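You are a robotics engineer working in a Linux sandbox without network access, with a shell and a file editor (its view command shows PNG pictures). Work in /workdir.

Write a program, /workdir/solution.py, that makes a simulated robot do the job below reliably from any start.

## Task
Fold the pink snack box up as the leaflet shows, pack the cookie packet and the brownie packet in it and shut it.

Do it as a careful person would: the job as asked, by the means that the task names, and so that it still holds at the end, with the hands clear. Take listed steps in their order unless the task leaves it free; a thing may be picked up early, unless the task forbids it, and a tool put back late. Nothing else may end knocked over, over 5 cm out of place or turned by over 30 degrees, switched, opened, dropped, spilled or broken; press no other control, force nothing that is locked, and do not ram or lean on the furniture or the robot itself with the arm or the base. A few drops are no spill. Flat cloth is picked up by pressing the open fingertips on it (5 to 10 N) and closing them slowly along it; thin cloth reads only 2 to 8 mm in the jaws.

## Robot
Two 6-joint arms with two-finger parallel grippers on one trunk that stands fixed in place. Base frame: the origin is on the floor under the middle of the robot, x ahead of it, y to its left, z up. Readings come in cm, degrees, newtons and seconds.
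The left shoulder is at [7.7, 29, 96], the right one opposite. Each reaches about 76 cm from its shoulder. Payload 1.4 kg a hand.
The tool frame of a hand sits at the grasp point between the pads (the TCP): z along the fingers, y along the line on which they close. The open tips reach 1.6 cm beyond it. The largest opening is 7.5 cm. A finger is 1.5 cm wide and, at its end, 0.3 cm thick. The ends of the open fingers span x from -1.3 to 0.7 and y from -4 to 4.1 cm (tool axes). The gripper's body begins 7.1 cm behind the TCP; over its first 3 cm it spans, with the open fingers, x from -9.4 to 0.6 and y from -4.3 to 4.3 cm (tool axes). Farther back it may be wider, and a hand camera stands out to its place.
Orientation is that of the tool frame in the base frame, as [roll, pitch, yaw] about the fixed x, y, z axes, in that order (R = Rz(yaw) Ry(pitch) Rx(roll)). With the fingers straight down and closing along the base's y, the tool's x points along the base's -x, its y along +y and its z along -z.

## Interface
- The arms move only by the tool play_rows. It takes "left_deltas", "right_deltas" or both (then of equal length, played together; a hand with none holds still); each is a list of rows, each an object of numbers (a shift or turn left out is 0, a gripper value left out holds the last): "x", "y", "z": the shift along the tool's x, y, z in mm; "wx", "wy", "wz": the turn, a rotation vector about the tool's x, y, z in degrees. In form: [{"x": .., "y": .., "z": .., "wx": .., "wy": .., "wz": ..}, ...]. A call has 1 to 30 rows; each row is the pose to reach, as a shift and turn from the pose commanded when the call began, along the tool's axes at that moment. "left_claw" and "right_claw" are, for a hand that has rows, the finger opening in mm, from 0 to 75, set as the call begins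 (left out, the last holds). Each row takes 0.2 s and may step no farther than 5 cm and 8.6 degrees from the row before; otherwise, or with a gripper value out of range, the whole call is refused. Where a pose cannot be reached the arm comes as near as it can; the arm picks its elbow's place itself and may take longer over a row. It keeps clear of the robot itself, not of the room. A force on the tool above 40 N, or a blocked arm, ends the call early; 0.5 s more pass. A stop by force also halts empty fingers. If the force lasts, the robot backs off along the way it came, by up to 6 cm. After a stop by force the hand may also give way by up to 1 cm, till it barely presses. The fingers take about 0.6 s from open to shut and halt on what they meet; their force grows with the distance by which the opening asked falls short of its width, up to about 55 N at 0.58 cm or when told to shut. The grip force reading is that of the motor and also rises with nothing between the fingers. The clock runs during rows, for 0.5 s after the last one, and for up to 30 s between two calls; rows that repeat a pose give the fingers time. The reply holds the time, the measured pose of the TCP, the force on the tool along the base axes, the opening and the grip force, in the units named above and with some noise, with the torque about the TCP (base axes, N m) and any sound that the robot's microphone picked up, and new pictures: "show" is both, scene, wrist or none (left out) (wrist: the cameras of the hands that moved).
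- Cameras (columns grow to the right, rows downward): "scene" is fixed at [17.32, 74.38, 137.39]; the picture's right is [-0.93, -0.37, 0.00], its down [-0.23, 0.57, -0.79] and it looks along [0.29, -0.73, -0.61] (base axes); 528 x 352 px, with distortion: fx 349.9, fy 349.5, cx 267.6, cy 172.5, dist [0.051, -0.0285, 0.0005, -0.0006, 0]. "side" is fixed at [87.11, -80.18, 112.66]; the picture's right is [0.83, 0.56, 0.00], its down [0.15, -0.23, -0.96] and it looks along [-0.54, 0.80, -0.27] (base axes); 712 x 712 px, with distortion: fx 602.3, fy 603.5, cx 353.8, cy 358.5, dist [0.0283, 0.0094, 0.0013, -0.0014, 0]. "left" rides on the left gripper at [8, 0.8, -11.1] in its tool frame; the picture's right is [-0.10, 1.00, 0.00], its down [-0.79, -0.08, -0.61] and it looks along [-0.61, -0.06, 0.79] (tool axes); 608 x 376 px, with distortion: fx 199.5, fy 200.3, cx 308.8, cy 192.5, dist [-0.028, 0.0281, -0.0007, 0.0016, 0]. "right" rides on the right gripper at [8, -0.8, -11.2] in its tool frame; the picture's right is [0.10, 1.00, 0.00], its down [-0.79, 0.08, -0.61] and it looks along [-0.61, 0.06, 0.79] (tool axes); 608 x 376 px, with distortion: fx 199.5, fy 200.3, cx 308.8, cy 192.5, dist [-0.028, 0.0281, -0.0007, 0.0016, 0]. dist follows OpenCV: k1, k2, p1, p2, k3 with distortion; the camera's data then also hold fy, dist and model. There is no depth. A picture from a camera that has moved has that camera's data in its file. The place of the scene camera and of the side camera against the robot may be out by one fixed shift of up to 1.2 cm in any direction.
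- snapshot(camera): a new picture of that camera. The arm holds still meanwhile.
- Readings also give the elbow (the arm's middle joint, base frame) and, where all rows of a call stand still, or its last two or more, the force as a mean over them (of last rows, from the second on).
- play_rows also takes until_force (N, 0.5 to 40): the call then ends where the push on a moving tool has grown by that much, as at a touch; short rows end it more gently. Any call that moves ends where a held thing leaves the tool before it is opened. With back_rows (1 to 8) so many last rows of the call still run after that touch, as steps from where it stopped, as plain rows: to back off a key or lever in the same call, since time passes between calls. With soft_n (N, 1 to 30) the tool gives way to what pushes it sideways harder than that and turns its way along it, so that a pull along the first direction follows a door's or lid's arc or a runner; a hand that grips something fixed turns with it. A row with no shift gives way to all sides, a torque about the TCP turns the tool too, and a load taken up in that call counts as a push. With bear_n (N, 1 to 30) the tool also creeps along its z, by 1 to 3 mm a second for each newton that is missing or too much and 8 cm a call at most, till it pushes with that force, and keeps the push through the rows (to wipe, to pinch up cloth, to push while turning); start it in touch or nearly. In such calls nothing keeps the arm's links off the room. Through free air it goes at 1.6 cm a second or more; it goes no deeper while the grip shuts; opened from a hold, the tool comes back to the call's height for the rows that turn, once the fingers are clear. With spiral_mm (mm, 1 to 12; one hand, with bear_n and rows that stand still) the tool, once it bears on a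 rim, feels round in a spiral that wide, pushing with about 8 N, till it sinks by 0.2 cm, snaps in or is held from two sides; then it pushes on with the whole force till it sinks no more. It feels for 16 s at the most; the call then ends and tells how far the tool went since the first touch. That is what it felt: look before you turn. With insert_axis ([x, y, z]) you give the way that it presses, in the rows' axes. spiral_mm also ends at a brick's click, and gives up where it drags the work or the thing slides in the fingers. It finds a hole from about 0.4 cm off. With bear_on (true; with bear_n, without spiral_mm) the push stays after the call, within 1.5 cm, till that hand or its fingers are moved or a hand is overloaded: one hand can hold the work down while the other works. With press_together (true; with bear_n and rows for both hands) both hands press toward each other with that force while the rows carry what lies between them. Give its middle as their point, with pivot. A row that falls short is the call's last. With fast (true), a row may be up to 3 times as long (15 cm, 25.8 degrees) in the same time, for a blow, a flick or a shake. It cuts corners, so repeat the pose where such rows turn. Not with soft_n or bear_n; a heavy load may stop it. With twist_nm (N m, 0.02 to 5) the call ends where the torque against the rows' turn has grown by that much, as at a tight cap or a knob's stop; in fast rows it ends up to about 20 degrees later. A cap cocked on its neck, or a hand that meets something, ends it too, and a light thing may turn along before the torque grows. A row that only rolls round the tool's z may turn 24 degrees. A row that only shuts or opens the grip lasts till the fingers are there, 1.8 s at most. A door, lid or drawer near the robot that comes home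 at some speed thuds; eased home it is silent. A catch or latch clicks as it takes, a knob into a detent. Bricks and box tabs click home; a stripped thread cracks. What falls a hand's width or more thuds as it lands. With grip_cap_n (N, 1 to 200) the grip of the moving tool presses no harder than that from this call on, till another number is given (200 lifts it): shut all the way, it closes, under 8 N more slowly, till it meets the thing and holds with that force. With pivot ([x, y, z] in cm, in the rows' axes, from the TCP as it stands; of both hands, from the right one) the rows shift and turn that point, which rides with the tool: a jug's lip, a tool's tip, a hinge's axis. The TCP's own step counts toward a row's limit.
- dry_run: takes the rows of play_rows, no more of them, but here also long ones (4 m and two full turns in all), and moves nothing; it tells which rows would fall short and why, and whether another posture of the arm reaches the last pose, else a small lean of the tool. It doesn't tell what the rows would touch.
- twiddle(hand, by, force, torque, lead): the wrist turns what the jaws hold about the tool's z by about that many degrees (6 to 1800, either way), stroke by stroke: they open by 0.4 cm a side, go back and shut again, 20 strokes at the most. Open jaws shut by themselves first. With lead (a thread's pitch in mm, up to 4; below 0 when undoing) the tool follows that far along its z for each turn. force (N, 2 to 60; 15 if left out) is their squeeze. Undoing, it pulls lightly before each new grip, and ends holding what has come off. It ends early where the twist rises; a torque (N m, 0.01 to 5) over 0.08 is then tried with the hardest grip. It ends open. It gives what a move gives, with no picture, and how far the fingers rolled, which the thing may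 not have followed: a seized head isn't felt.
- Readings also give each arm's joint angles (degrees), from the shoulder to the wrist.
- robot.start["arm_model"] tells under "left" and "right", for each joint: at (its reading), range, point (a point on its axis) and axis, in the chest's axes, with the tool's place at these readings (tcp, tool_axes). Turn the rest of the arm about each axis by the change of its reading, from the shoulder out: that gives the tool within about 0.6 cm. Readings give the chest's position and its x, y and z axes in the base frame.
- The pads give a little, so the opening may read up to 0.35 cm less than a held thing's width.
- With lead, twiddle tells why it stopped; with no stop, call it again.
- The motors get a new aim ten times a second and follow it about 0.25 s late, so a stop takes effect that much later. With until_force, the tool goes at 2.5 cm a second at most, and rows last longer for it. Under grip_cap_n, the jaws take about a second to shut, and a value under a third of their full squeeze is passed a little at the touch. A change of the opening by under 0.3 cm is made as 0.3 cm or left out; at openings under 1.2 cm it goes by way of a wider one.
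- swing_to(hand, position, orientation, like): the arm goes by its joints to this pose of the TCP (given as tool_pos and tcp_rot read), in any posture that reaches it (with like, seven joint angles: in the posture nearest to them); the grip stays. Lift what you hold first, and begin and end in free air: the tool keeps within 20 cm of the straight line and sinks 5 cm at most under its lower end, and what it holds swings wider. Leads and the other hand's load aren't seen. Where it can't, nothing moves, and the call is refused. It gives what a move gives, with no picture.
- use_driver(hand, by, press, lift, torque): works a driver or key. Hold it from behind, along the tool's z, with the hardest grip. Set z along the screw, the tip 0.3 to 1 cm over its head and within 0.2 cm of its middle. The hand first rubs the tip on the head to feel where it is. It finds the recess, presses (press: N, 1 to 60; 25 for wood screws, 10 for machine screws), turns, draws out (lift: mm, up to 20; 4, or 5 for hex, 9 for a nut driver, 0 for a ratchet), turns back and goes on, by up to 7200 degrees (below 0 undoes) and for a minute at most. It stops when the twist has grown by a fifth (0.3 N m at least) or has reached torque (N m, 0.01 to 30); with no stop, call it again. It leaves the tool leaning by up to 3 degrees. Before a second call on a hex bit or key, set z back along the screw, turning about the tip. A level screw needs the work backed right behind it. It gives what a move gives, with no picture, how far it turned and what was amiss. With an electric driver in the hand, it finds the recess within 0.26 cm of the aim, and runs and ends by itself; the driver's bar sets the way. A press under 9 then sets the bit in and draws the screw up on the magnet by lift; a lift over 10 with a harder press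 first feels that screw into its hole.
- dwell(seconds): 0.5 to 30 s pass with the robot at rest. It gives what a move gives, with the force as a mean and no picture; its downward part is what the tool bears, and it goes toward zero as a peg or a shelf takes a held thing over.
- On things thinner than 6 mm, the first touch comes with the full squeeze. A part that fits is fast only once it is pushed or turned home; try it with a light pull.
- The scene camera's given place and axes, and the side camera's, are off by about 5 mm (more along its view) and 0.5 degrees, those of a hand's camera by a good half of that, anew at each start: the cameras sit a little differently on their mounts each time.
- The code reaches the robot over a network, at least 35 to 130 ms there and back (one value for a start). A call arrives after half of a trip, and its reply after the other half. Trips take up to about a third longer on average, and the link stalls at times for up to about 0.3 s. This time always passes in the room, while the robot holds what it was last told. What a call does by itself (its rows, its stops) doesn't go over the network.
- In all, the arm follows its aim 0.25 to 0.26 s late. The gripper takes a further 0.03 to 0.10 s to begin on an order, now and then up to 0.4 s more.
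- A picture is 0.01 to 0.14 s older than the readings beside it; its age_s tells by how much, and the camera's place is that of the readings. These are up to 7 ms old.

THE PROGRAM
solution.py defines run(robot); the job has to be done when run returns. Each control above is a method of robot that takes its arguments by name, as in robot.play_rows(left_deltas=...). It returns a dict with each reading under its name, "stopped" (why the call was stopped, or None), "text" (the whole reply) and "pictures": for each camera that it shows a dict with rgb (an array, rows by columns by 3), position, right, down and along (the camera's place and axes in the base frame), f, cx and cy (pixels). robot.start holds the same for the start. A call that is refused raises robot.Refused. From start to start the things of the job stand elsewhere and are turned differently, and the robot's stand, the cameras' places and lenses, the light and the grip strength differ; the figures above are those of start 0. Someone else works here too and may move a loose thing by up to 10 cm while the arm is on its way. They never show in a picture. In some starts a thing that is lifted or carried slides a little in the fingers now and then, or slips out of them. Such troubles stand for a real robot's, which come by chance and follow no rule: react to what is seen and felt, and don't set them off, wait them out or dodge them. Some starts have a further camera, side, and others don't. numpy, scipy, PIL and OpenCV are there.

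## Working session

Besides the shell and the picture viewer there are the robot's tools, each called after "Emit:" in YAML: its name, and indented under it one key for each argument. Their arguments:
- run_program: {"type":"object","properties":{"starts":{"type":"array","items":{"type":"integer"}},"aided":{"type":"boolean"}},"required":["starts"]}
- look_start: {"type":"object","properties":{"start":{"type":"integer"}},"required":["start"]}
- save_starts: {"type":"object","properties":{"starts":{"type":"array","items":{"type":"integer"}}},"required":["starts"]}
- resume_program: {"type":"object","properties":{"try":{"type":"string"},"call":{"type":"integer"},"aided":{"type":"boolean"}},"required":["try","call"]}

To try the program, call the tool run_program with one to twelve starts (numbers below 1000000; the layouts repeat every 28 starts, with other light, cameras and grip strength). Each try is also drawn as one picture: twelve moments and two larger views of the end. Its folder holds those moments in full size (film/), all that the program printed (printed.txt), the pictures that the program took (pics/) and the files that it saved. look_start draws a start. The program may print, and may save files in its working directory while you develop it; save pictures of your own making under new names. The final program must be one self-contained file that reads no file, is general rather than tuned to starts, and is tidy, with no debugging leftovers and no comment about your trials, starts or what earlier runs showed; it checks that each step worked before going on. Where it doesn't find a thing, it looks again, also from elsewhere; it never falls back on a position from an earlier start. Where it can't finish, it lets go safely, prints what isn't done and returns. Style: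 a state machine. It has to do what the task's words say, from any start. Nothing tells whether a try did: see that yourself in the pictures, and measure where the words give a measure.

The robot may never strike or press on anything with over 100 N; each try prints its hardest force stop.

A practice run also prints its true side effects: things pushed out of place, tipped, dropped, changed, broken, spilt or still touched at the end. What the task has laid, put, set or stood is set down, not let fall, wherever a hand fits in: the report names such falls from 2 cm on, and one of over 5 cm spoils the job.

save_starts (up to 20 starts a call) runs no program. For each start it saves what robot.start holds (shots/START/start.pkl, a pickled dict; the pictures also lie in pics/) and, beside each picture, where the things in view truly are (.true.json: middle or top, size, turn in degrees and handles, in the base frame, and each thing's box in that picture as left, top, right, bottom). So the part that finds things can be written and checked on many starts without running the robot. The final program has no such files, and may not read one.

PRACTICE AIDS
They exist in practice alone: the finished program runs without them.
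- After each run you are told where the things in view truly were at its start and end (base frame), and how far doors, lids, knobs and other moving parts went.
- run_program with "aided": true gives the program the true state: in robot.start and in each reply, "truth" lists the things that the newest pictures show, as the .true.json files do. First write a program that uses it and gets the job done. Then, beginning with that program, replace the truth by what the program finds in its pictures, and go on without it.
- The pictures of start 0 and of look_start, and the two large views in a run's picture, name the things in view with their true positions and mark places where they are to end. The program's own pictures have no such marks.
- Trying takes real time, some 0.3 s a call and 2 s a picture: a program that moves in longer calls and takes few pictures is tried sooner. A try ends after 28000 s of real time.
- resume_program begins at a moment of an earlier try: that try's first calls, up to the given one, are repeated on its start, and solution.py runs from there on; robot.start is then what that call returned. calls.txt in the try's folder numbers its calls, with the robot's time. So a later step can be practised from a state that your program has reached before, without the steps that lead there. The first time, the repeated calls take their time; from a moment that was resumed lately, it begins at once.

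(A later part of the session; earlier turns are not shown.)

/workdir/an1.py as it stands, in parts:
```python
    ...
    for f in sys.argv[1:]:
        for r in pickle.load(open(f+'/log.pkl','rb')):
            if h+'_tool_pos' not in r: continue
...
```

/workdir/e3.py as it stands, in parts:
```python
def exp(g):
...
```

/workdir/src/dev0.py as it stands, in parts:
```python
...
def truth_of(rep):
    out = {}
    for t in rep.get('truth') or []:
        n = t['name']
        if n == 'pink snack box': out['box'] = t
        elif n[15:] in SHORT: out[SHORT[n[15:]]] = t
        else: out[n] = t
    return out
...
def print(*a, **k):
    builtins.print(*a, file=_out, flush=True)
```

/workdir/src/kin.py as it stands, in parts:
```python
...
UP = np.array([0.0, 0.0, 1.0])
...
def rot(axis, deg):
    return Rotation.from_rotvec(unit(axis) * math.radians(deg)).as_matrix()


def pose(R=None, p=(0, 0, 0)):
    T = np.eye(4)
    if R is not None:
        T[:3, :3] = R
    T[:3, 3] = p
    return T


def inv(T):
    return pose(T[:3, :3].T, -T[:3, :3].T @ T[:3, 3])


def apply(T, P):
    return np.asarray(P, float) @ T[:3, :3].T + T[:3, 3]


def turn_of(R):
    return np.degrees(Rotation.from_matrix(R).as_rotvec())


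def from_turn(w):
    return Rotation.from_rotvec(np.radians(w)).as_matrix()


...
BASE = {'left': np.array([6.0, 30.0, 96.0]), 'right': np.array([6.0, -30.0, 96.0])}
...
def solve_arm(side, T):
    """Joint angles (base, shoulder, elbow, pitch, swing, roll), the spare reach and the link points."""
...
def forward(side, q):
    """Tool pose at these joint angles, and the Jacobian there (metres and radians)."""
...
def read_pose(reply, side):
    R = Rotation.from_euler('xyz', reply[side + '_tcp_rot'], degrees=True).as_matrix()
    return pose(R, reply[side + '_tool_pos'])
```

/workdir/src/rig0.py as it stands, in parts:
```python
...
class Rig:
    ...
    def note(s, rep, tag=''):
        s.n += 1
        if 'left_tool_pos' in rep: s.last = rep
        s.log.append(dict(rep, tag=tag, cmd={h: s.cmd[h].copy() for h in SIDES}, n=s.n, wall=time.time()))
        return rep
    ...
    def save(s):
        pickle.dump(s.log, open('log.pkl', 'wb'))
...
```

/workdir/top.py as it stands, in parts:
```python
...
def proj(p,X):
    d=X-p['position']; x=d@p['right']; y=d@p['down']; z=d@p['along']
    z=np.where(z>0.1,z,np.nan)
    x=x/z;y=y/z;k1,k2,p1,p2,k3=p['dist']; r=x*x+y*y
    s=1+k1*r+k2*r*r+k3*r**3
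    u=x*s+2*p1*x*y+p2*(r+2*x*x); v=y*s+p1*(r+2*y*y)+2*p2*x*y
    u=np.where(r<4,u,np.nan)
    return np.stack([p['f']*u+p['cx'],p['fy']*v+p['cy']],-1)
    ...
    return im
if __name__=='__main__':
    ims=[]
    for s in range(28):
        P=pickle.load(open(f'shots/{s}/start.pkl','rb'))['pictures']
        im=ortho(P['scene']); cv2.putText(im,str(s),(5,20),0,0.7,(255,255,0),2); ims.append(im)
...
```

```bash
cd /workdir; cat > last.sh <<'E'
#!/bin/bash
ls -dt /workdir/runs/* | head -1
E
cat > cal0.py <<'E'
import sys,pickle,glob; sys.path.insert(0,'src')
from kin import *
from top import proj
from PIL import Image
from scipy.ndimage import map_coordinates, gaussian_filter
from scipy.optimize import least_squares
np.set_printoptions(precision=2,suppress=True,linewidth=170)
def camT(p): return pose(np.column_stack([p['right'],p['down'],p['along']]),p['position'])
def pr(p,T,X):
    q=dict(p,position=T[:3,3],right=T[:3,0],down=T[:3,1],along=T[:3,2]); return proj(q,X)
def tb(rep):
    b=[t for t in rep['truth'] if t['name']=='pink snack box'][0]
    return pose(rot(UP,b['yaw']),[b['centre'][0],b['centre'][1],76.0])
TH=0.27
def samples(polys):
    P=[];N=[]
    for h in polys:
      h=np.array(h,float)
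      for sg in (1,-1):
        for a,b in zip(h[:-1],h[1:]):
            L=np.linalg.norm(b-a); n=max(1,int(L/0.5)); t=(b-a)/L
            for s in (np.arange(n)+.5)/n:
                p=a+(b-a)*s; P.append([sg*p[0],p[1],TH]); N.append([sg*t[1],-t[0],0])
    return np.array(P),np.array(N)
def fit(p,T,P,N,ranges=(30,20,12,8,4,3,3)):
    im=p['rgb'].astype(np.float32); f=gaussian_filter(im[...,0]-im[...,1],0.6); R=im[...,0]
    for rg in ranges:
        X=P.copy(); X[((T[:3,3]-P)*N).sum(1)>0,2]=0
        u=pr(p,T,X); t=pr(p,T,X+0.05*np.cross(UP,N))-u; n=np.c_[t[:,1],-t[:,0]]; n/=np.linalg.norm(n,axis=1)[:,None]
        n*=np.sign(((pr(p,T,X+0.05*N)-u)*n).sum(1))[:,None]
        ok=np.isfinite(n).all(1)&(u[:,0]>4)&(u[:,0]<603)&(u[:,1]>4)&(u[:,1]<371)&~((u[:,1]>160)&(abs(u[:,0]-308)<170))
        X,u,n=X[ok],u[ok],n[ok]
        s=np.arange(-rg-2,rg+2.01,0.5); Q=u[:,None]+n[:,None]*s[None,:,None]
        v=map_coordinates(f,[Q[...,1],Q[...,0]],order=1,mode='nearest')
        gd=v[:,:-4]-v[:,4:]; sc=s[2:-2]; k=np.argmax(gd*np.exp(-(sc/rg)**2*0.7),1); k=np.clip(k,1,len(sc)-2); i=np.arange(len(k))
        a,b,c=gd[i,k-1],gd[i,k],gd[i,k+1]; d=sc[k]+0.5*np.clip(0.5*(a-c)/(a-2*b+c-1e-6),-1,1)
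        g=(b>18); X,tg,n=X[g],(u+n*d[:,None])[g],n[g]
        mk=lambda x:T@pose(from_turn(x[:3]),x[3:])
        r=least_squares(lambda x:np.r_[np.nan_to_num(((pr(p,mk(x),X)-tg)*n).sum(1)),x*0.3*rg/10],np.zeros(6),loss='soft_l1',f_scale=max(0.4,rg/8))
        T=mk(r.x)
    e=r.fun[:-6]
    return T,len(e),np.median(abs(e))
def ortho(p,T,res=0.025,x0=-1,x1=21.5,y0=-12.5,y1=29,sg=1):
    xs=np.arange(x0,x1,res); ys=np.arange(y1,y0,-res)
    X=np.stack(np.broadcast_arrays(sg*xs[None,:],ys[:,None],TH),-1)
    u=np.nan_to_num(pr(p,T,X),nan=-10).astype(np.float32)
    im=cv2.remap(p['rgb'],u[...,0],u[...,1],cv2.INTER_CUBIC).astype(np.float32)
    ok=(u[...,0]>4)&(u[...,0]<603)&(u[...,1]>4)&(u[...,1]<371)&~((u[...,1]>160)&(abs(u[...,0]-308)<170))
    d=T[:3,3]-X; L=np.linalg.norm(d,axis=-1)
    return im,ok*(d[...,2]/L)**8/L**4
if __name__=='__main__':
    polys=[[(1.3,-11.45),(8.4,-11.45)],[(14,-9.3),(14,-6.5)],[(14.9,-5.85),(19.8,-5.85)],[(20,-5.8),(20,5.8)],[(19.8,5.85),(14.9,5.85)],[(14,6.5),(14,9.3)],[(7.5,24),(7.5,26.5)],[(6,28),(0,28)],[(8.6,-11.3),(12,-11)],[(12,11),(9,11.3)],[(8.6,12),(10.8,13.8),(12,16.5),(12,21.5),(8.2,23.2)]]
    import os
    if os.path.exists('polys.py'): exec(open('polys.py').read())
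    P,N=samples(polys); A=0;Wt=0; out=[]
    for R in sorted(glob.glob('runs/006*')):
        L=pickle.load(open(R+'/log.pkl','rb')); B=tb(L[0])
        for i,r in enumerate(L):
            if r['tag'][:3]!='cal': continue
            (h,p),=r['pictures'].items(); T0=inv(B)@camT(p)
            T,n,e=fit(p,T0,P,N)
            out.append((R,i,h,T0,T,n,e))
            if n>90 and e<0.6 and r['tag']=='cal':
                for sg in (1,-1):
                    im,w=ortho(p,T,sg=sg); A=A+im*w[...,None]; Wt=Wt+w
    pickle.dump(out,open('cal.pkl','wb'))
    print(np.percentile([o[5] for o in out],[10,50,90]),np.percentile([o[6] for o in out],[10,50,90]))
    im=np.clip(A/(Wt[...,None]+1e-30),0,255).astype(np.uint8); np.save('ortho.npy',im)
    im=im.copy()
    for x in range(0,22): cv2.line(im,(int((x+1)*40),0),(int((x+1)*40),12),(0,255,0)); cv2.putText(im,str(x),(int((x+1)*40)-8,26),0,0.45,(0,255,0))
    for y in range(-12,29):
        cv2.putText(im,str(y),(2,int((29-y)*40)+4),0,0.45,(0,255,0))
        for x in range(0,22): cv2.circle(im,(int((x+1)*40),int((29-y)*40)),1,(0,255,0),-1)
    Image.fromarray(im).save('v/a.png')
E
time python3 cal0.py
```

```text
[55.5 75.  99.5] [0.24 0.41 0.63]
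real	0m33.672s
user	0m31.717s
sys	0m2.249s
```

View /workdir/v/a.png

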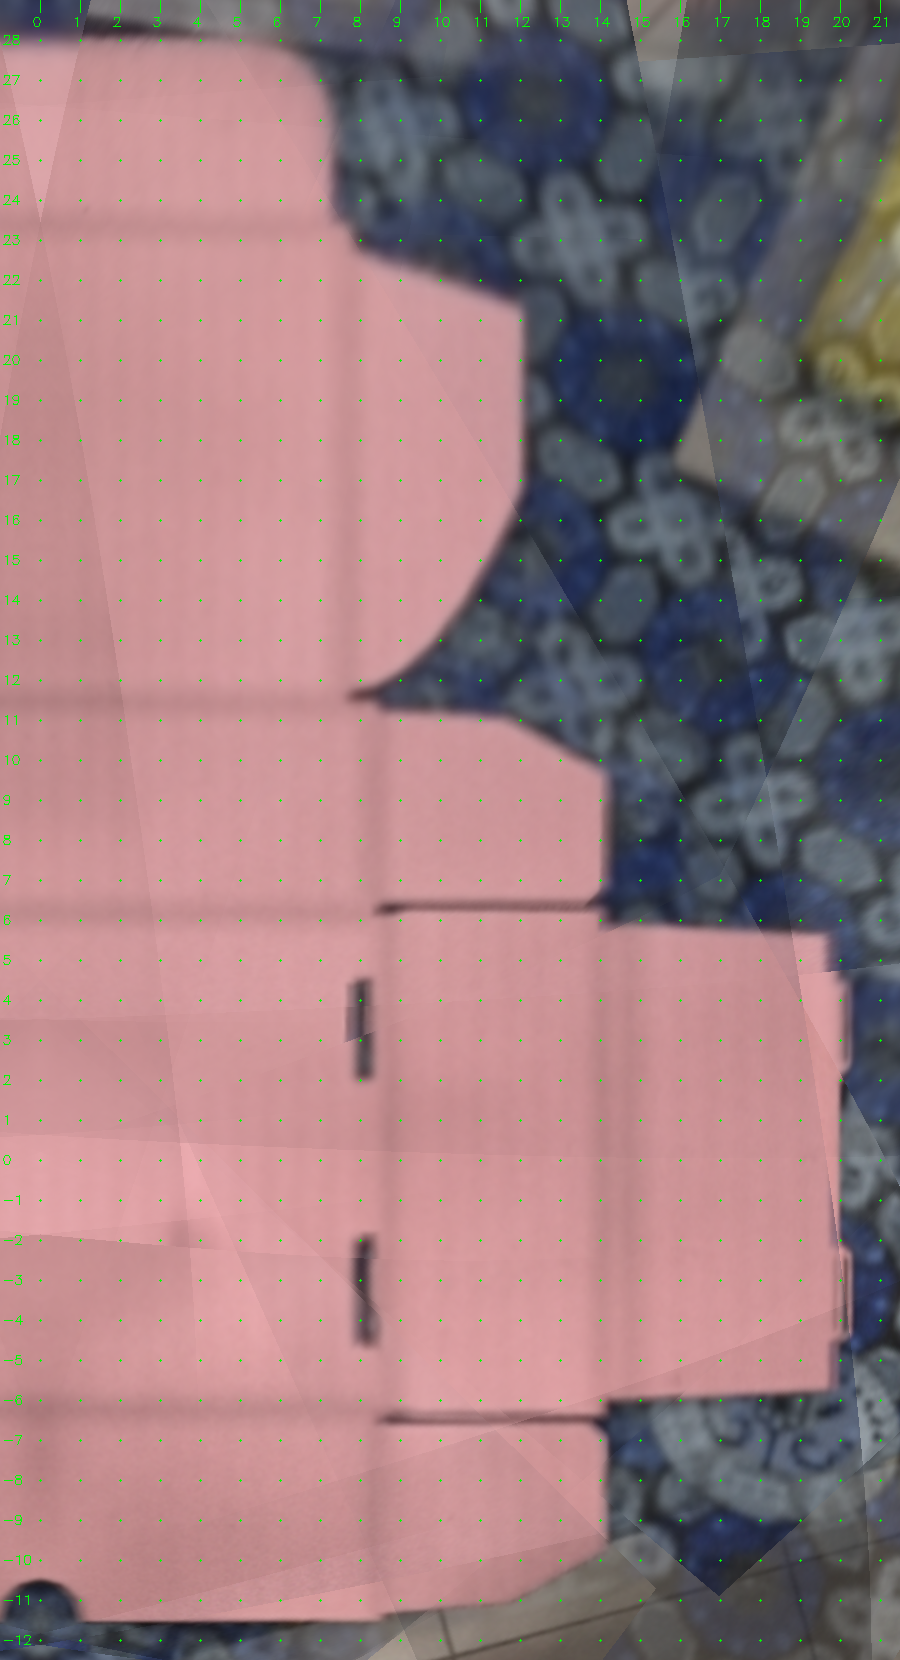

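```bash
cd /workdir; cat > polys.py <<'E'
polys=[[(1.2,-11.45),(8.3,-11.45)],[(8.7,-11.3),(11.5,-11.1)],[(11.9,-10.92),(13.95,-9.8)],[(14.15,-9.5),(14.15,-6.9)],
[(14.5,-5.95),(19.7,-5.7)],[(19.95,-5.5),(19.95,-4.6)],[(20.25,-4.1),(20.25,-2.4)],[(19.95,-1.8),(19.95,1.8)],[(20.25,2.4),(20.25,4.1)],[(19.95,4.6),(19.95,5.5)],[(19.7,5.7),(14.5,5.95)],
[(14.15,6.9),(14.15,9.5)],[(13.95,9.8),(11.9,10.92)],[(11.5,11.1),(9.2,11.26)],
[(9.2,12.2),(10.2,13.3)],[(10.2,13.3),(11.2,14.9)],[(11.2,14.9),(12.0,16.7)],[(12.1,17.2),(12.1,21.1)],[(11.8,21.4),(8.2,22.7)],[(7.35,23.8),(7.35,26.2)],[(5.5,27.95),(0,27.95)]]
E
python3 cal0.py; python3 - <<'E'
import numpy as np
from scipy.ndimage import map_coordinates
exec(open('polys.py').read())
im=np.load('ortho.npy').astype(float); f=im[...,0]-im[...,1]
def prof(p,n,R=0.6):
    s=np.arange(-R,R,0.01); Q=p+n*s[:,None]
    return s,map_coordinates(f,[(29-Q[:,1])*40,(Q[:,0]+1)*40],order=1)
for a,b in polys:
    a=np.array(a);b=np.array(b);t=(b-a)/np.linalg.norm(b-a);n=np.array([t[1],-t[0]]);o=[]
    for k in (0.15,0.5,0.85):
        s,v=prof(a+(b-a)*k,n); g=np.maximum(v[:-10]-v[10:],0)**2; o.append(round((g*s[5:-5]).sum()/g.sum(),2))
    print(a,b,o)
for p,n in [((8.1,3.2),(1,0)),((8.1,-3.2),(1,0)),((11,6.35),(0,1)),((11,-6.35),(0,1)),((8.1,3.25),(0,1)),((8.1,-3.25),(0,1))]:
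    s,v=prof(np.array(p),np.array(n),0.7 if p[0]>9 or n[0] else 2); w=np.maximum(np.percentile(v,85)-v-4,0); print(p,n,round((w*s).sum()/w.sum(),3),round(w.sum()/(w.max())*0.01,2))
E
```

```text
[51.  71.  95.5] [0.14 0.21 0.32]
[  1.2  -11.45] [  8.3  -11.45] [np.float64(0.03), np.float64(0.04), np.float64(0.03)]
[  8.7 -11.3] [ 11.5 -11.1] [np.float64(-0.01), np.float64(-0.02), np.float64(-0.02)]
[ 11.9  -10.92] [13.95 -9.8 ] [np.float64(0.03), np.float64(0.02), np.float64(0.01)]
[14.15 -9.5 ] [14.15 -6.9 ] [np.float64(0.01), np.float64(0.02), np.float64(0.07)]
[14.5  -5.95] [19.7 -5.7] [np.float64(0.04), np.float64(0.01), np.float64(-0.01)]
[19.95 -5.5 ] [19.95 -4.6 ] [np.float64(-0.05), np.float64(-0.05), np.float64(-0.05)]
[20.25 -4.1 ] [20.25 -2.4 ] [np.float64(-0.12), np.float64(-0.07), np.float64(-0.05)]
[19.95 -1.8 ] [19.95  1.8 ] [np.float64(-0.03), np.float64(-0.02), np.float64(-0.02)]
[20.25  2.4 ] [20.25  4.1 ] [np.float64(-0.1), np.float64(-0.09), np.float64(-0.09)]
[19.95  4.6 ] [19.95  5.5 ] [np.float64(-0.08), np.float64(-0.1), np.float64(-0.11)]
[19.7  5.7] [14.5   5.95] [np.float64(-0.02), np.float64(-0.03), np.float64(-0.02)]
[14.15  6.9 ] [14.15  9.5 ] [np.float64(0.1), np.float64(0.08), np.float64(0.09)]
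[13.95  9.8 ] [11.9  10.92] [np.float64(0.04), np.float64(0.04), np.float64(0.05)]
[11.5 11.1] [ 9.2  11.26] [np.float64(-0.01), np.float64(-0.01), np.float64(-0.01)]
[ 9.2 12.2] [10.2 13.3] [np.float64(-0.01), np.float64(0.03), np.float64(0.03)]
[10.2 13.3] [11.2 14.9] [np.float64(0.03), np.float64(0.08), np.float64(0.05)]
[11.2 14.9] [12.  16.7] [np.float64(0.07), np.float64(0.11), np.float64(0.11)]
[12.1 17.2] [12.1 21.1] [np.float64(0.04), np.float64(0.01), np.float64(0.02)]
[11.8 21.4] [ 8.2 22.7] [np.float64(-0.04), np.float64(-0.05), np.float64(-0.09)]
[ 7.35 23.8 ] [ 7.35 26.2 ] [np.float64(-0.02), np.float64(-0.01), np.float64(-0.07)]
[ 5.5  27.95] [ 0.   27.95] [np.float64(-0.03), np.float64(-0.0), np.float64(0.03)]
(8.1, 3.2) (1, 0) 0.057 0.41
(8.1, -3.2) (1, 0) -0.006 0.45
(11, 6.35) (0, 1) 0.051 0.27
(11, -6.35) (0, 1) -0.165 0.36
(8.1, 3.25) (0, 1) 0.024 2.29
(8.1, -3.25) (0, 1) -0.001 2.27
```

```bash
cd /workdir; cat > cal1.py <<'E'
from cal0 import *
out=pickle.load(open('cal.pkl','rb'))
logs={R:pickle.load(open(R+'/log.pkl','rb')) for R in set(o[0] for o in out)}
def grav(h,q):
    T,J=forward(h,q); L=solve_arm(h,T)[2]; S,E,P,W=L; z=T[:3,2]
    ms=[((S+E)/2,1.47,1),((E+P)/2,0.98,2),((P+W)/2,0.47,3),(W+z*2,0.4,4),(W+z*7.5+T[:3,0]*1,0.7,5)]
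    pts=[BASE[h],S,E,P,W,W]; tau=np.zeros(6)
    for c,m,k in ms:
        for j in range(k+1): tau[j]+=J[3:,j]@np.cross((c-pts[j])/100,[0,0,-9.81*m])
    return tau
for R in sorted(logs):
  L=logs[R]; B=tb(L[0])
  for h in ('left','right'):
    D=[]
    for (R_,i,h_,T0,T,n,e) in out:
        if R_!=R or h_!=h or n<55 or e>0.35: continue
        r=L[i-1]; A=read_pose(r,h); q=solve_arm(h,A)[0]; qc=solve_arm(h,r['cmd'][h])[0]
        C=inv(A)@B@T0; D.append((q,C,B@T,grav(h,q),q-qc,A))
    E=np.array([np.r_[apply(d[2]@inv(d[1]),(0,0,1.6))-apply(d[5],(0,0,1.6)),turn_of((d[2]@inv(d[1])@inv(d[5]))[:3,:3])] for d in D])
    print(R,h,len(D),'raw mean',E.mean(0),'std',E.std(0))
    def res(x,mode):
        o=[]
        for q,C,T,g,dq,A in D:
            qq=q+x[:6]
            if mode>=1: qq=qq+x[12:18]*g
            if mode>=2: qq=qq+x[18:24]*np.tanh(g/0.1)
            if mode>=3: qq=qq+x[24:30]*np.tanh(dq/0.3)
            P=forward(h,qq)[0]; Tt=T@inv(C@pose(from_turn(x[6:9]),x[9:12]))
            o.append(np.r_[apply(Tt,(0,0,1.6))-apply(P,(0,0,1.6)),0.2*turn_of(Tt[:3,:3]@P[:3,:3].T)])
        return np.r_[np.ravel(o),x[:6]*0.02,x[6:9]*0.2,x[9:12]*0.3,x[12:]*0.03]
    for mode in (0,1,2,3):
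        r=least_squares(res,np.zeros(30),args=(mode,),loss='soft_l1',f_scale=0.1); e=r.fun[:6*len(D)].reshape(-1,6)
        print('  ',mode,'rms',np.sqrt((e**2).mean(0))*[1,1,1,5,5,5],'off',r.x[:6],*([] if mode==0 else ['flex',r.x[13:18]]),*([] if mode<2 else ['lash',r.x[19:24]]),*([] if mode<3 else ['dir',r.x[24:30],'cam',r.x[6:12]]))
E
python3 cal1.py | sed 's/  */ /g'
```

```text
runs/006_start0 left 20 raw mean [ 0.17 -0.08 0.25 -2.34 -1.32 -2.67] std [0.2 0.43 0.26 0.83 1.5 0.53]
 0 rms [0.19 0.19 0.18 0.66 0.45 0.38] off [ 0.77 -0.51 1.74 -2.39 -2.96 3.26]
 1 rms [0.14 0.19 0.13 0.72 0.42 0.37] off [ 0.75 -2.15 1.02 -2.4 -2.86 3.17] flex [ 0.12 0.22 -0.42 2.31 0.81]
 2 rms [0.14 0.18 0.11 0.81 0.4 0.36] off [ 0.78 -1.54 0.77 -2.36 -2.84 3.16] flex [ 0.12 0.19 -0.46 4.94 0.09] lash [-0.67 0.34 0.11 -0.55 0.88]
 3 rms [0.13 0.16 0.11 0.82 0.45 0.28] off [ 0.73 -1.35 0.36 -2.43 -2.81 3.09] flex [ 0.1 0.33 -0.82 4.35 0.09] lash [-0.59 0.16 0.09 -0.33 0.79] dir [ 0.15 0.05 0.08 0.02 -0.05 0.08] cam [ 0.12 -0.13 -0.17 0.17 0.57 -0.07]
runs/006_start0 right 19 raw mean [-0.6 1.07 0.67 1.1 -4.17 2.89] std [0.26 0.38 0.33 0.72 1.13 0.33]
 0 rms [0.16 0.19 0.22 0.62 0.88 0.36] off [ 1.85 -1.58 2.62 -3.77 -1.3 -2.47]
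 1 rms [0.14 0.2 0.21 0.69 0.83 0.36] off [ 1.81 -1.43 0.05 -3.15 -1.25 -2.49] flex [-0.02 0.52 -1.56 -0.03 0.58]
 2 rms [0.14 0.2 0.21 0.7 0.81 0.37] off [ 1.82 -1.01 0.06 -2.22 -1.26 -2.51] flex [-0.02 0.51 -1.52 0.02 0.01] lash [-0.44 0.03 -0.91 -0.01 0.31]
 3 rms [0.11 0.18 0.22 0.68 0.73 0.44] off [ 1.88 -0.87 0.3 -2.21 -1.37 -2.54] flex [-0.01 0.41 -1.71 -0.89 0.03] lash [-0.38 0.14 -0.91 0.19 0.47] dir [ 0.17 0.11 0.11 0.1 0.18 -0.12] cam [ 0.02 -0.18 -0.02 -0.32 0.06 -0.38]
runs/006_start21 left 14 raw mean [ 0.21 -0.61 0.59 0.58 -3.41 0.2 ] std [0.17 0.46 0.36 0.82 0.33 0.52]
 0 rms [0.12 0.18 0.16 0.36 0.53 0.39] off [-1.49 -1.36 1.75 -2.54 2.3 -0.81]
 1 rms [0.1 0.18 0.11 0.4 0.37 0.38] off [-1.52 -3.01 1.7 -2.53 2.33 -0.86] flex [0.14 0.05 0.19 0.51 0.99]
 2 rms [0.09 0.18 0.11 0.44 0.4 0.37] off [-1.51 -2.13 1.19 -2.58 2.34 -0.86] flex [0.14 0.04 0.05 0.6 0.1 ] lash [-0.9 0.52 0.21 -0.02 1.05]
 3 rms [0.07 0.17 0.1 0.49 0.41 0.3 ] off [-1.42 -1.91 1.31 -2.67 2.28 -0.85] flex [ 0.13 0.01 -0.3 0.53 0.06] lash [-0.82 0.57 0.24 0.11 0.59] dir [ 0.2 0.01 0.07 0.15 -0.02 0.18] cam [-0.04 0.44 0.37 -0.1 0.41 0.22]
runs/006_start21 right 17 raw mean [-0.04 -0.39 0.08 -1.13 -1.17 -0.91] std [0.19 0.27 0.19 0.57 0.6 0.37]
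 0 rms [0.1 0.19 0.14 0.46 0.38 0.35] off [ 0.4 0.05 0.59 -0.48 -2.08 0.75]
 1 rms [0.09 0.18 0.13 0.53 0.29 0.33] off [ 0.39 -0.12 -0.67 -0.55 -1.86 0.73] flex [-0.02 0.28 0.25 1.62 -0.03]
 2 rms [0.1 0.16 0.13 0.56 0.26 0.33] off [ 0.39 -0.02 -0.57 -0.71 -1.87 0.73] flex [-0.03 0.31 0.11 1.59 0.01] lash [-0.01 -0.25 0.23 0.01 -0.04]
 3 rms [0.08 0.11 0.1 0.59 0.25 0.29] off [ 0.39 -0.11 -1.32 -0.7 -1.91 0.83] flex [-0.01 0.51 -0.15 1.52 0.01] lash [-0.05 -0.57 0.3 0.03 0.02] dir [ 0.17 0.12 0.04 0.08 -0.02 -0.13] cam [-0.18 0.16 0.12 -0.01 0.17 -0.37]
runs/006_start25 left 17 raw mean [-0.12 -0.69 0.89 1.24 -4.31 -1.48] std [0.23 0.21 0.28 0.75 0.47 0.62]
 0 rms [0.15 0.24 0.14 0.41 0.38 0.34] off [-1.76 -1.57 2.31 -3.51 2.93 0.82]
 1 rms [0.12 0.23 0.09 0.43 0.37 0.36] off [-1.79 -3.53 3.14 -3.31 2.87 0.83] flex [ 0.14 -0.12 -0.01 1.42 0.6 ]
 2 rms [0.12 0.24 0.09 0.42 0.37 0.36] off [-1.78 -2.54 2.22 -3.29 2.88 0.81] flex [ 0.14 -0.11 0.14 0.64 0.06] lash [-1.06 0.94 -0.13 0.18 0.32]
 3 rms [0.13 0.14 0.09 0.5 0.44 0.35] off [-1.82 -2.44 1.7 -3.21 2.84 0.8 ] flex [0.14 0. 0.15 1.47 0.01] lash [-1.02 0.73 -0.29 0.53 -0.1 ] dir [ 0.2 0.04 0.02 -0. -0.38 0.05] cam [-0.36 0.05 0.03 0. 0.04 -0.47]
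runs/006_start25 right 15 raw mean [-0.2 0.2 -0.1 -3.03 -0.98 3.44] std [0.15 0.22 0.09 0.62 0.93 0.44]
 0 rms [0.14 0.21 0.09 0.53 0.31 0.35] off [ 0.58 0.6 -0.22 -0.06 -1.15 -3.9 ]
 1 rms [0.13 0.21 0.1 0.49 0.31 0.34] off [ 0.62 0.15 0.98 -0.1 -1.25 -3.88] flex [ 0.03 -0.24 0.52 0.72 -0.38]
 2 rms [0.13 0.21 0.1 0.5 0.31 0.34] off [ 0.62 0.09 0.71 -0.21 -1.24 -3.88] flex [ 0.03 -0.24 0.51 0.43 -0.01] lash [ 0.04 0.32 0.11 0.06 -0.21]
 3 rms [0.1 0.15 0.09 0.45 0.31 0.27] off [ 0.57 -0.05 0.9 -0.16 -1.3 -3.84] flex [ 0.08 -0.38 0.83 0.31 0. ] lash [-0.02 0.4 0.15 0.15 -0.02] dir [ 0.26 0.08 -0.04 0.06 -0.04 0.06] cam [ 0.13 0.09 -0.12 0.35 0.07 -0.24]
```

```bash
cd /workdir; cat > an2.py <<'E'
from cal0 import *
exec(open('cal1.py').read().split('for R in sorted')[0].split("for R in set(o[0] for o in out)}")[1])
for R in sorted(glob.glob('runs/006*')):
  L=[r for r in pickle.load(open(R+'/log.pkl','rb')) if 'left_tool_pos' in r]
  for h in ('left','right'):
    Q=np.array([solve_arm(h,read_pose(r,h))[0] for r in L]); C=np.array([solve_arm(h,r['cmd'][h])[0] for r in L]); tg=np.array([r['tag'] for r in L])
    G=np.array([grav(h,q) for q in Q]); s=''
    for j in range(6):
        d=np.r_[0,np.diff(C[:,j])]; m=(abs(d)>(1.5))&((tg=='small')|((tg=='big')&(abs(d)>6)))
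        if j in (1,2,3): A=np.c_[np.sign(d),np.ones(len(d)),G[:,j]-G[m,j].mean(),np.sign(d)*(abs(G[:,j])-abs(G[m,j]).mean())][m]
        else: A=np.c_[np.sign(d),np.ones(len(d))][m]
        y=(Q-C)[m,j]; c=np.linalg.lstsq(A,y,rcond=None)[0]
        s+=f' J{j+1}{c} {(A@c-y).std():.2f}'
    print(R[5:],h[0],s.replace('  ',' '))
print(G.mean(0))
E
python3 an2.py; P=runs/006_start0/pics; ls $P/*side.png; python3 - <<'E'
from PIL import Image
import glob,numpy as np
F=sorted(glob.glob('runs/006_start0/pics/*side.png'))[1:]
M=Image.new('RGB',(1800,800))
for i,f in enumerate(F):
    a=np.array(Image.open(f).convert('RGB').crop((0,200,300,600))).astype(float); a=(255*(a/255)**0.55).astype('uint8')
    M.paste(Image.fromarray(a).resize((600,800),Image.LANCZOS),(600*i,0))
M.save('v/a.png')
E
```

```text
006_start0 l  J1[-0.34 0.03] 0.11 J2[-0.93 0.05 -0.09 -0.02] 0.31 J3[-0.77 0.24 0.1 -0.15] 0.27 J4[-0.78 -0.05 -0.25 -0.6 ] 0.20 J5[-0.88 0.06] 0.18 J6[-0.68 0.01] 0.15
006_start0 r  J1[-0.23 -0.03] 0.13 J2[-0.99 -0.46 -0.45 0.33] 0.35 J3[-0.82 0.2  0.31 0.24] 0.42 J4[-0.86 0.04 0.63 -0.46] 0.26 J5[-0.78 0.1 ] 0.19 J6[-0.75 -0.02] 0.24
006_start21 l  J1[-0.23 -0. ] 0.14 J2[-0.87 -0.07 -0.09 -0.02] 0.32 J3[-0.82 0.17 0.14 -0.22] 0.30 J4[-0.67 0.02 0.11 -0.43] 0.22 J5[-0.76 -0.01] 0.18 J6[-0.63 0. ] 0.26
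006_start21 r  J1[-0.35 0.06] 0.10 J2[-0.91 0.39 -0.2 -0.14] 0.45 J3[-0.73 -0.  -0.15 -0.23] 0.30 J4[-0.75 0.19 0.02 -0.35] 0.27 J5[-0.82 0.03] 0.20 J6[-0.72 0.06] 0.17
006_start25 l  J1[-0.29 -0.01] 0.12 J2[-0.96 0.27 -0.33 0. ] 0.32 J3[-0.81 0.07 0.08 -0. ] 0.38 J4[-0.77 0.08 0.01 -0.17] 0.27 J5[-0.74 0.07] 0.18 J6[-0.69 0.04] 0.26
006_start25 r  J1[-0.28 0.06] 0.17 J2[-0.97 -0.03 -0.47 0.08] 0.43 J3[-0.76 0.25 0.73 0.12] 0.39 J4[-0.8 -0.02 0.11 -0.07] 0.29 J5[-0.79 -0.01] 0.20 J6[-0.71 0.02] 0.30
[0.   8.24 5.24 0.3  0.04 0.  ]
runs/006_start0/pics/000_side.png
runs/006_start0/pics/141_side.png
runs/006_start0/pics/143_side.png
runs/006_start0/pics/145_side.png
```

View /workdir/v/a.png

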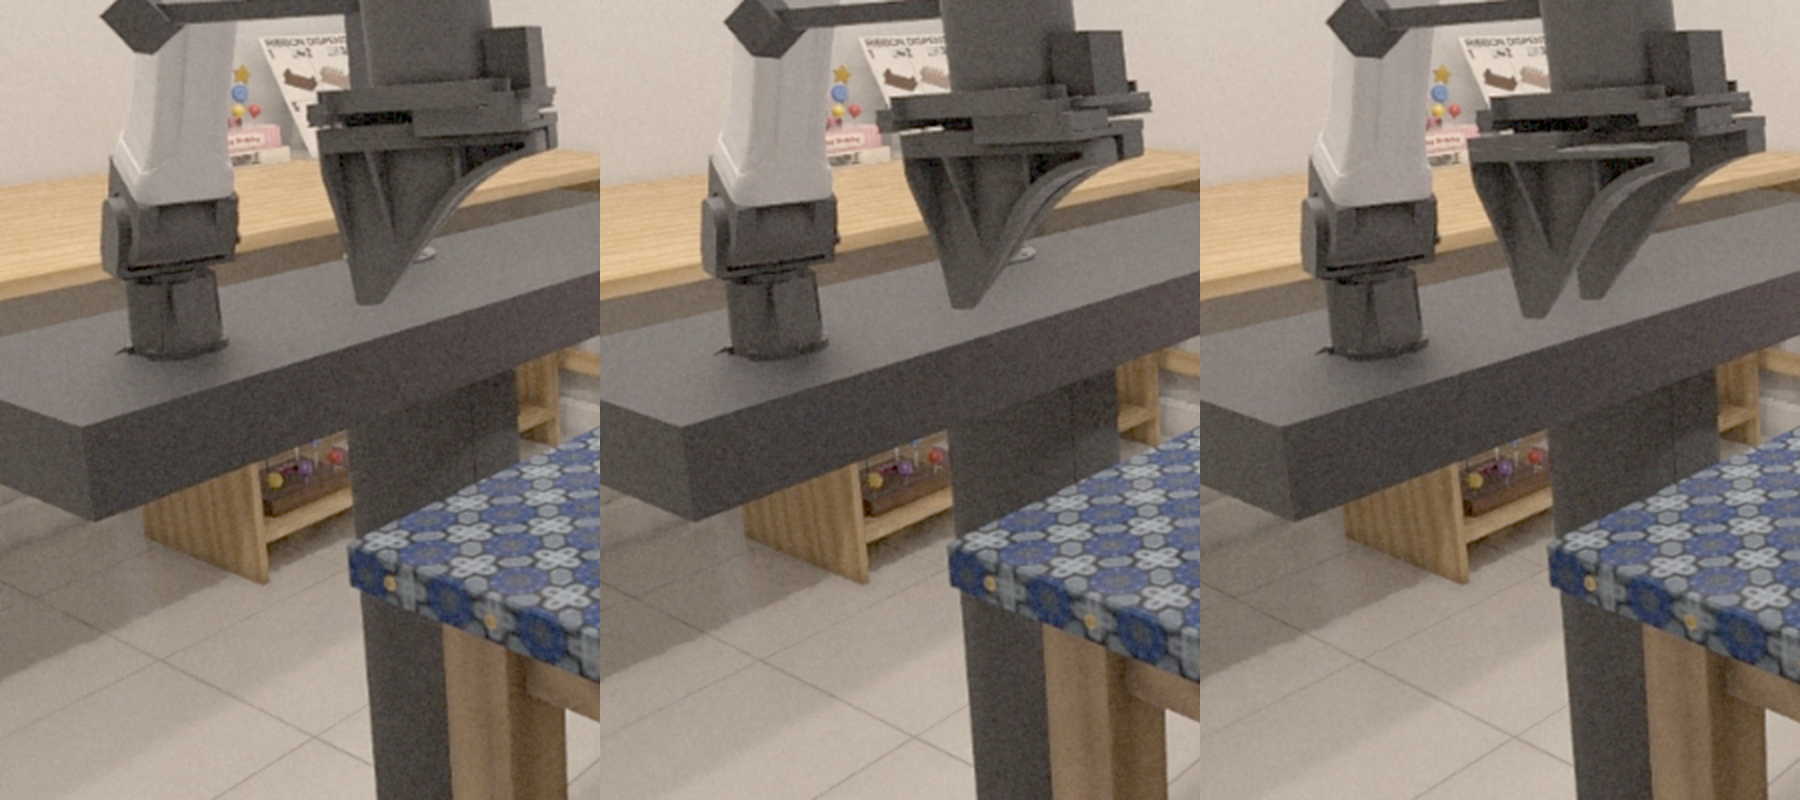

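```bash
cd /workdir; cat > fing.py <<'E'
from cal0 import *
M={}
for R in sorted(glob.glob('runs/006*')):
  L=pickle.load(open(R+'/log.pkl','rb'))
  for i,r in enumerate(L):
    if r['tag'][:3]!='cal': continue
    (h,p),=r['pictures'].items(); w=round(L[i-1][h+'_gripper_width'])
    M.setdefault((R,h,{7:8}.get(w,w)),[]).append(p['rgb'].astype(float))
    if r['tag']=='cal' and i<3 or 0: print(p['f'],p['cx'],p['cy'],p['dist'],inv(read_pose(L[i-1],h))@camT(p))
ims=[]
for h in ('left','right'):
  for w in (8,3,0):
    k=('runs/006_start21',h,w); a=np.array(M[k]); m=np.percentile(a[...,0],90,axis=0)
    im=cv2.resize(np.clip(m[140:300,150:480]*1.1,0,255).astype('uint8'),None,fx=2,fy=2,interpolation=cv2.INTER_CUBIC); ims.append(im)
Image.fromarray(np.vstack([np.hstack([ims[i],ims[i+3]]) for i in range(3)])).save('v/a.png')
pickle.dump({k:np.array(v,np.uint8) for k,v in M.items()},open('fing.pkl','wb'))
for s in (0,1,2,21,25):
    d=pickle.load(open(f'shots/{s}/start.pkl','rb'))
    for h in ('left','right'):
        p=d['pictures'][h]; C=inv(read_pose(d,h))@camT(p); print(s,h,p['f'],p['fy'],p['cx'],p['cy'],p['dist'],C[:3,3],turn_of(C[:3,:3]))
E
python3 fing.py | tail -10
```

```text
0 left 199.5 200.3 308.8 192.5 [-0.03  0.03 -0.    0.    0.  ] [  8.04   0.74 -10.99] [-28.45 -31.45  91.71]
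0 right 199.5 200.3 308.8 192.5 [-0.03  0.03 -0.    0.    0.  ] [  7.92  -0.79 -11.12] [-30.57 -27.74  81.04]
1 left 199.5 200.3 308.8 192.5 [-0.03  0.03 -0.    0.    0.  ] [  7.95   0.81 -11.02] [-28.45 -31.35  91.81]
1 right 199.5 200.3 308.8 192.5 [-0.03  0.03 -0.    0.    0.  ] [  8.03  -0.81 -11.1 ] [-30.53 -27.66  81.06]
2 left 199.5 200.3 308.8 192.5 [-0.03  0.03 -0.    0.    0.  ] [  8.06   0.72 -10.97] [-28.44 -31.36  91.76]
2 right 199.5 200.3 308.8 192.5 [-0.03  0.03 -0.    0.    0.  ] [  7.93  -0.8  -11.07] [-30.66 -27.64  81.07]
21 left 199.5 200.3 308.8 192.5 [-0.03  0.03 -0.    0.    0.  ] [  8.     0.75 -11.  ] [-28.33 -31.34  91.76]
21 right 199.5 200.3 308.8 192.5 [-0.03  0.03 -0.    0.    0.  ] [  8.03  -0.75 -11.12] [-30.43 -27.64  81.06]
25 left 199.5 200.3 308.8 192.5 [-0.03  0.03 -0.    0.    0.  ] [  8.03   0.82 -11.03] [-28.34 -31.36  91.82]
25 right 199.5 200.3 308.8 192.5 [-0.03  0.03 -0.    0.    0.  ] [  8.05  -0.83 -11.08] [-30.55 -27.72  81.15]
```

View /workdir/v/a.png

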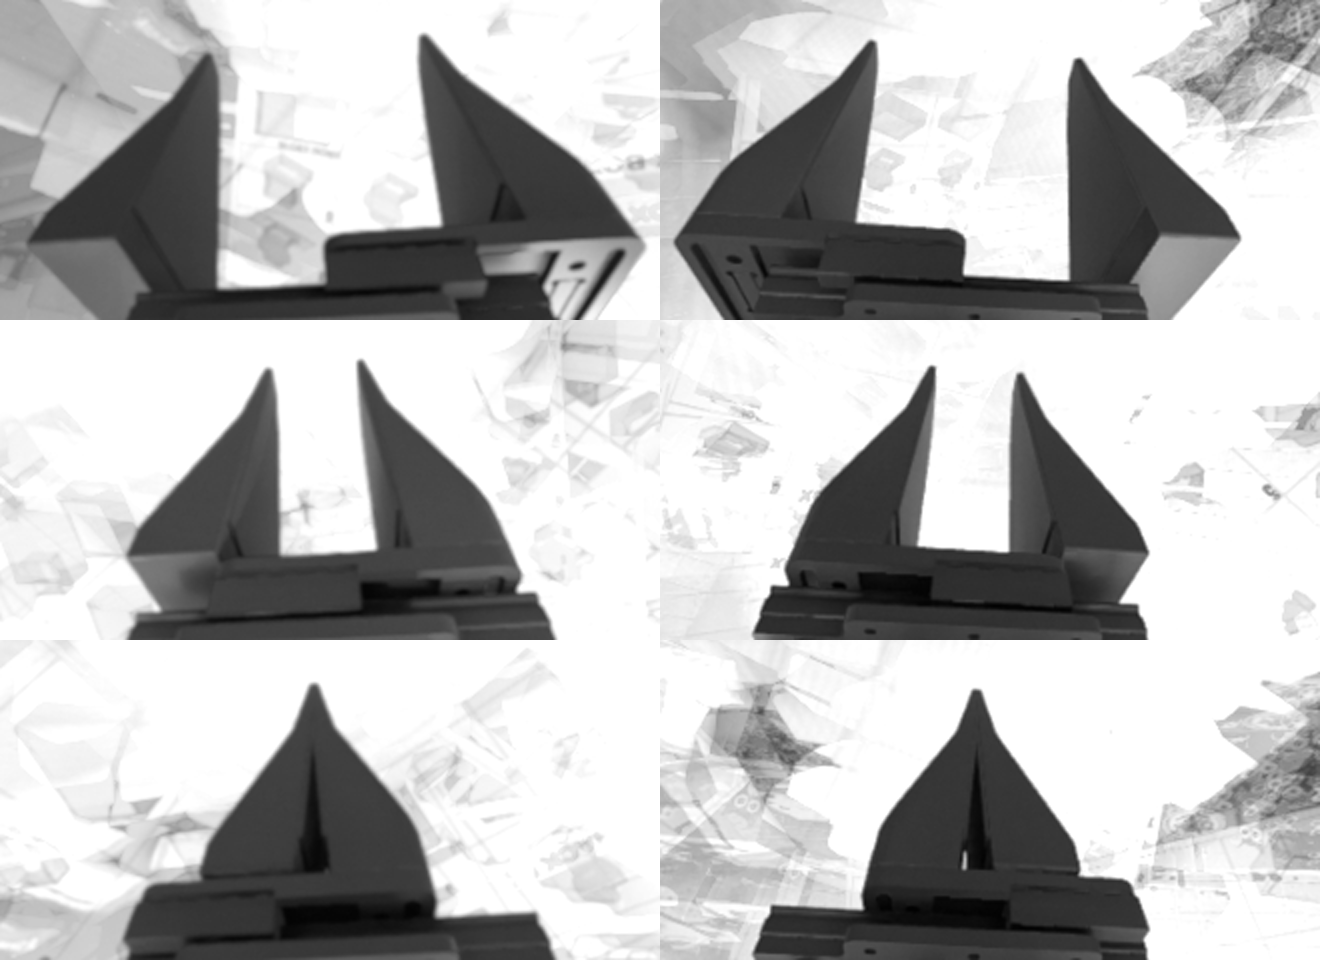

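```bash
cd /workdir; cat > fing2.py <<'E'
from cal0 import *
M=pickle.load(open('fing.pkl','rb'))
d=pickle.load(open('shots/0/start.pkl','rb'))
CAM={'left':pose(from_turn([-28.39,-31.37,91.77]),[8.01,0.78,-11.0]),'right':pose(from_turn([-30.55,-27.68,81.07]),[8.0,-0.79,-11.1])}
def ray(p,C,u):
    K=np.array([[p['f'],0,p['cx']],[0,p['fy'],p['cy']],[0,0,1]]); x=cv2.undistortPoints(np.array(u,float).reshape(-1,1,2),K,p['dist']).reshape(-1,2)
    return np.c_[x,np.ones(len(x))]@C[:3,:3].T
for h in ('left','right'):
  for w in (8,3,0):
    for R in ('runs/006_start0','runs/006_start21','runs/006_start25'):
        m=np.percentile(M[R,h,w][...,0].astype(float),90,axis=0); m=cv2.resize(m,None,fx=4,fy=4,interpolation=cv2.INTER_CUBIC)
        k=(m<135).astype('uint8'); k[:145*4]=0;k[:,:225*4]=0;k[:,385*4:]=0;k[200*4:]=0
        n,lab,st,_=cv2.connectedComponentsWithStats(k); o=[]
        for i in range(1,n):
            if st[i,4]>2000:
                ys,xs=np.nonzero(lab==i); t=ys<ys.min()+8; o.append(((xs[t].mean()+.5)/4-.5,(ys.min()+.5)/4-.5))
        o=sorted(o); r=ray(d['pictures'][h],CAM[h],o); X=CAM[h][:3,3]+r*((1.6-CAM[h][2,3])/r[:,2:])
        print(h,w,R[9:],np.array(o).ravel(),X[:,:2].ravel())
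# profile of the closed fingers, taken on the plane x=0.7
for h in ('left','right'):
    m=np.percentile(M['runs/006_start21',h,0][...,0].astype(float),90,axis=0); o=[]
    for v in range(166,256,6):
        xs=np.nonzero(m[v,235:375]<135)[0]+235
        r=ray(d['pictures'][h],CAM[h],[(xs.min()-.5,v),(xs.max()+.5,v)]); X=CAM[h][:3,3]+r*((0.7-CAM[h][0,3])/r[:,:1]); o.append((round(X[:,2].mean(),1),round(float(np.diff(X[:,1])[0]),2)))
    print(np.array(o).T)
E
python3 fing2.py
```

```text
left 8 start0 [253.23 168.12 360.84 158.62] [ 0.94 -4.01  0.96  3.77]
left 8 start21 [253.05 165.38 361.75 157.12] [ 1.17 -3.96  1.07  3.83]
left 8 start25 [257.77 169.38 361.84 160.38] [ 0.81 -3.7   0.81  3.85]
left 3 start0 [283.3  165.62 329.2  161.62] [ 0.93 -1.78  0.93  1.54]
left 3 start21 [283.55 164.38 330.08 160.12] [ 1.03 -1.74  1.05  1.61]
left 3 start25 [286.8  166.88 331.33 162.88] [ 0.8  -1.54  0.82  1.69]
left 0 start0 [306.15 163.62] [ 0.93 -0.11]
left 0 start21 [306.61 161.88] [ 1.07 -0.07]
left 0 start25 [308.8  164.88] [0.81 0.07]
right 8 start0 [257.36 164.88 362.09 173.88] [ 0.38 -3.81  0.37  3.99]
right 8 start21 [255.19 159.88 358.92 168.88] [ 0.78 -3.94  0.78  3.64]
right 8 start25 [251.65 161.38 356.07 170.88] [ 0.63 -4.2   0.59  3.47]
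right 3 start0 [288.03 168.12 332.74 171.88] [ 0.33 -1.57  0.33  1.76]
right 3 start21 [285.41 162.62 329.72 166.12] [ 0.77 -1.77  0.79  1.46]
right 3 start25 [282.23 164.12 326.86 168.12] [ 0.62 -2.    0.61  1.27]
right 0 start0 [310.57 169.88] [0.34 0.1 ]
right 0 start21 [307.7  164.38] [ 0.78 -0.16]
right 0 start25 [304.7  166.12] [ 0.61 -0.36]
[[ 1.7   0.8   0.1  -0.6  -1.2  -1.8  -2.4  -2.9  -3.3  -3.8  -4.2  -4.6  -4.9  -5.3  -5.6 ]
 [ 0.44  0.84  1.07  1.35  1.85  2.37  2.86  3.25  3.73  4.07  4.39  4.69  4.89  4.98  4.97]]
[[ 1.5   0.7  -0.1  -0.7  -1.4  -2.   -2.5  -3.   -3.5  -3.9  -4.3  -4.7  -5.1  -5.4  -5.7 ]
 [ 0.36  0.69  0.93  1.15  1.65  2.12  2.55  3.01  3.38  3.73  4.01  4.33  4.48  4.58  4.63]]
```

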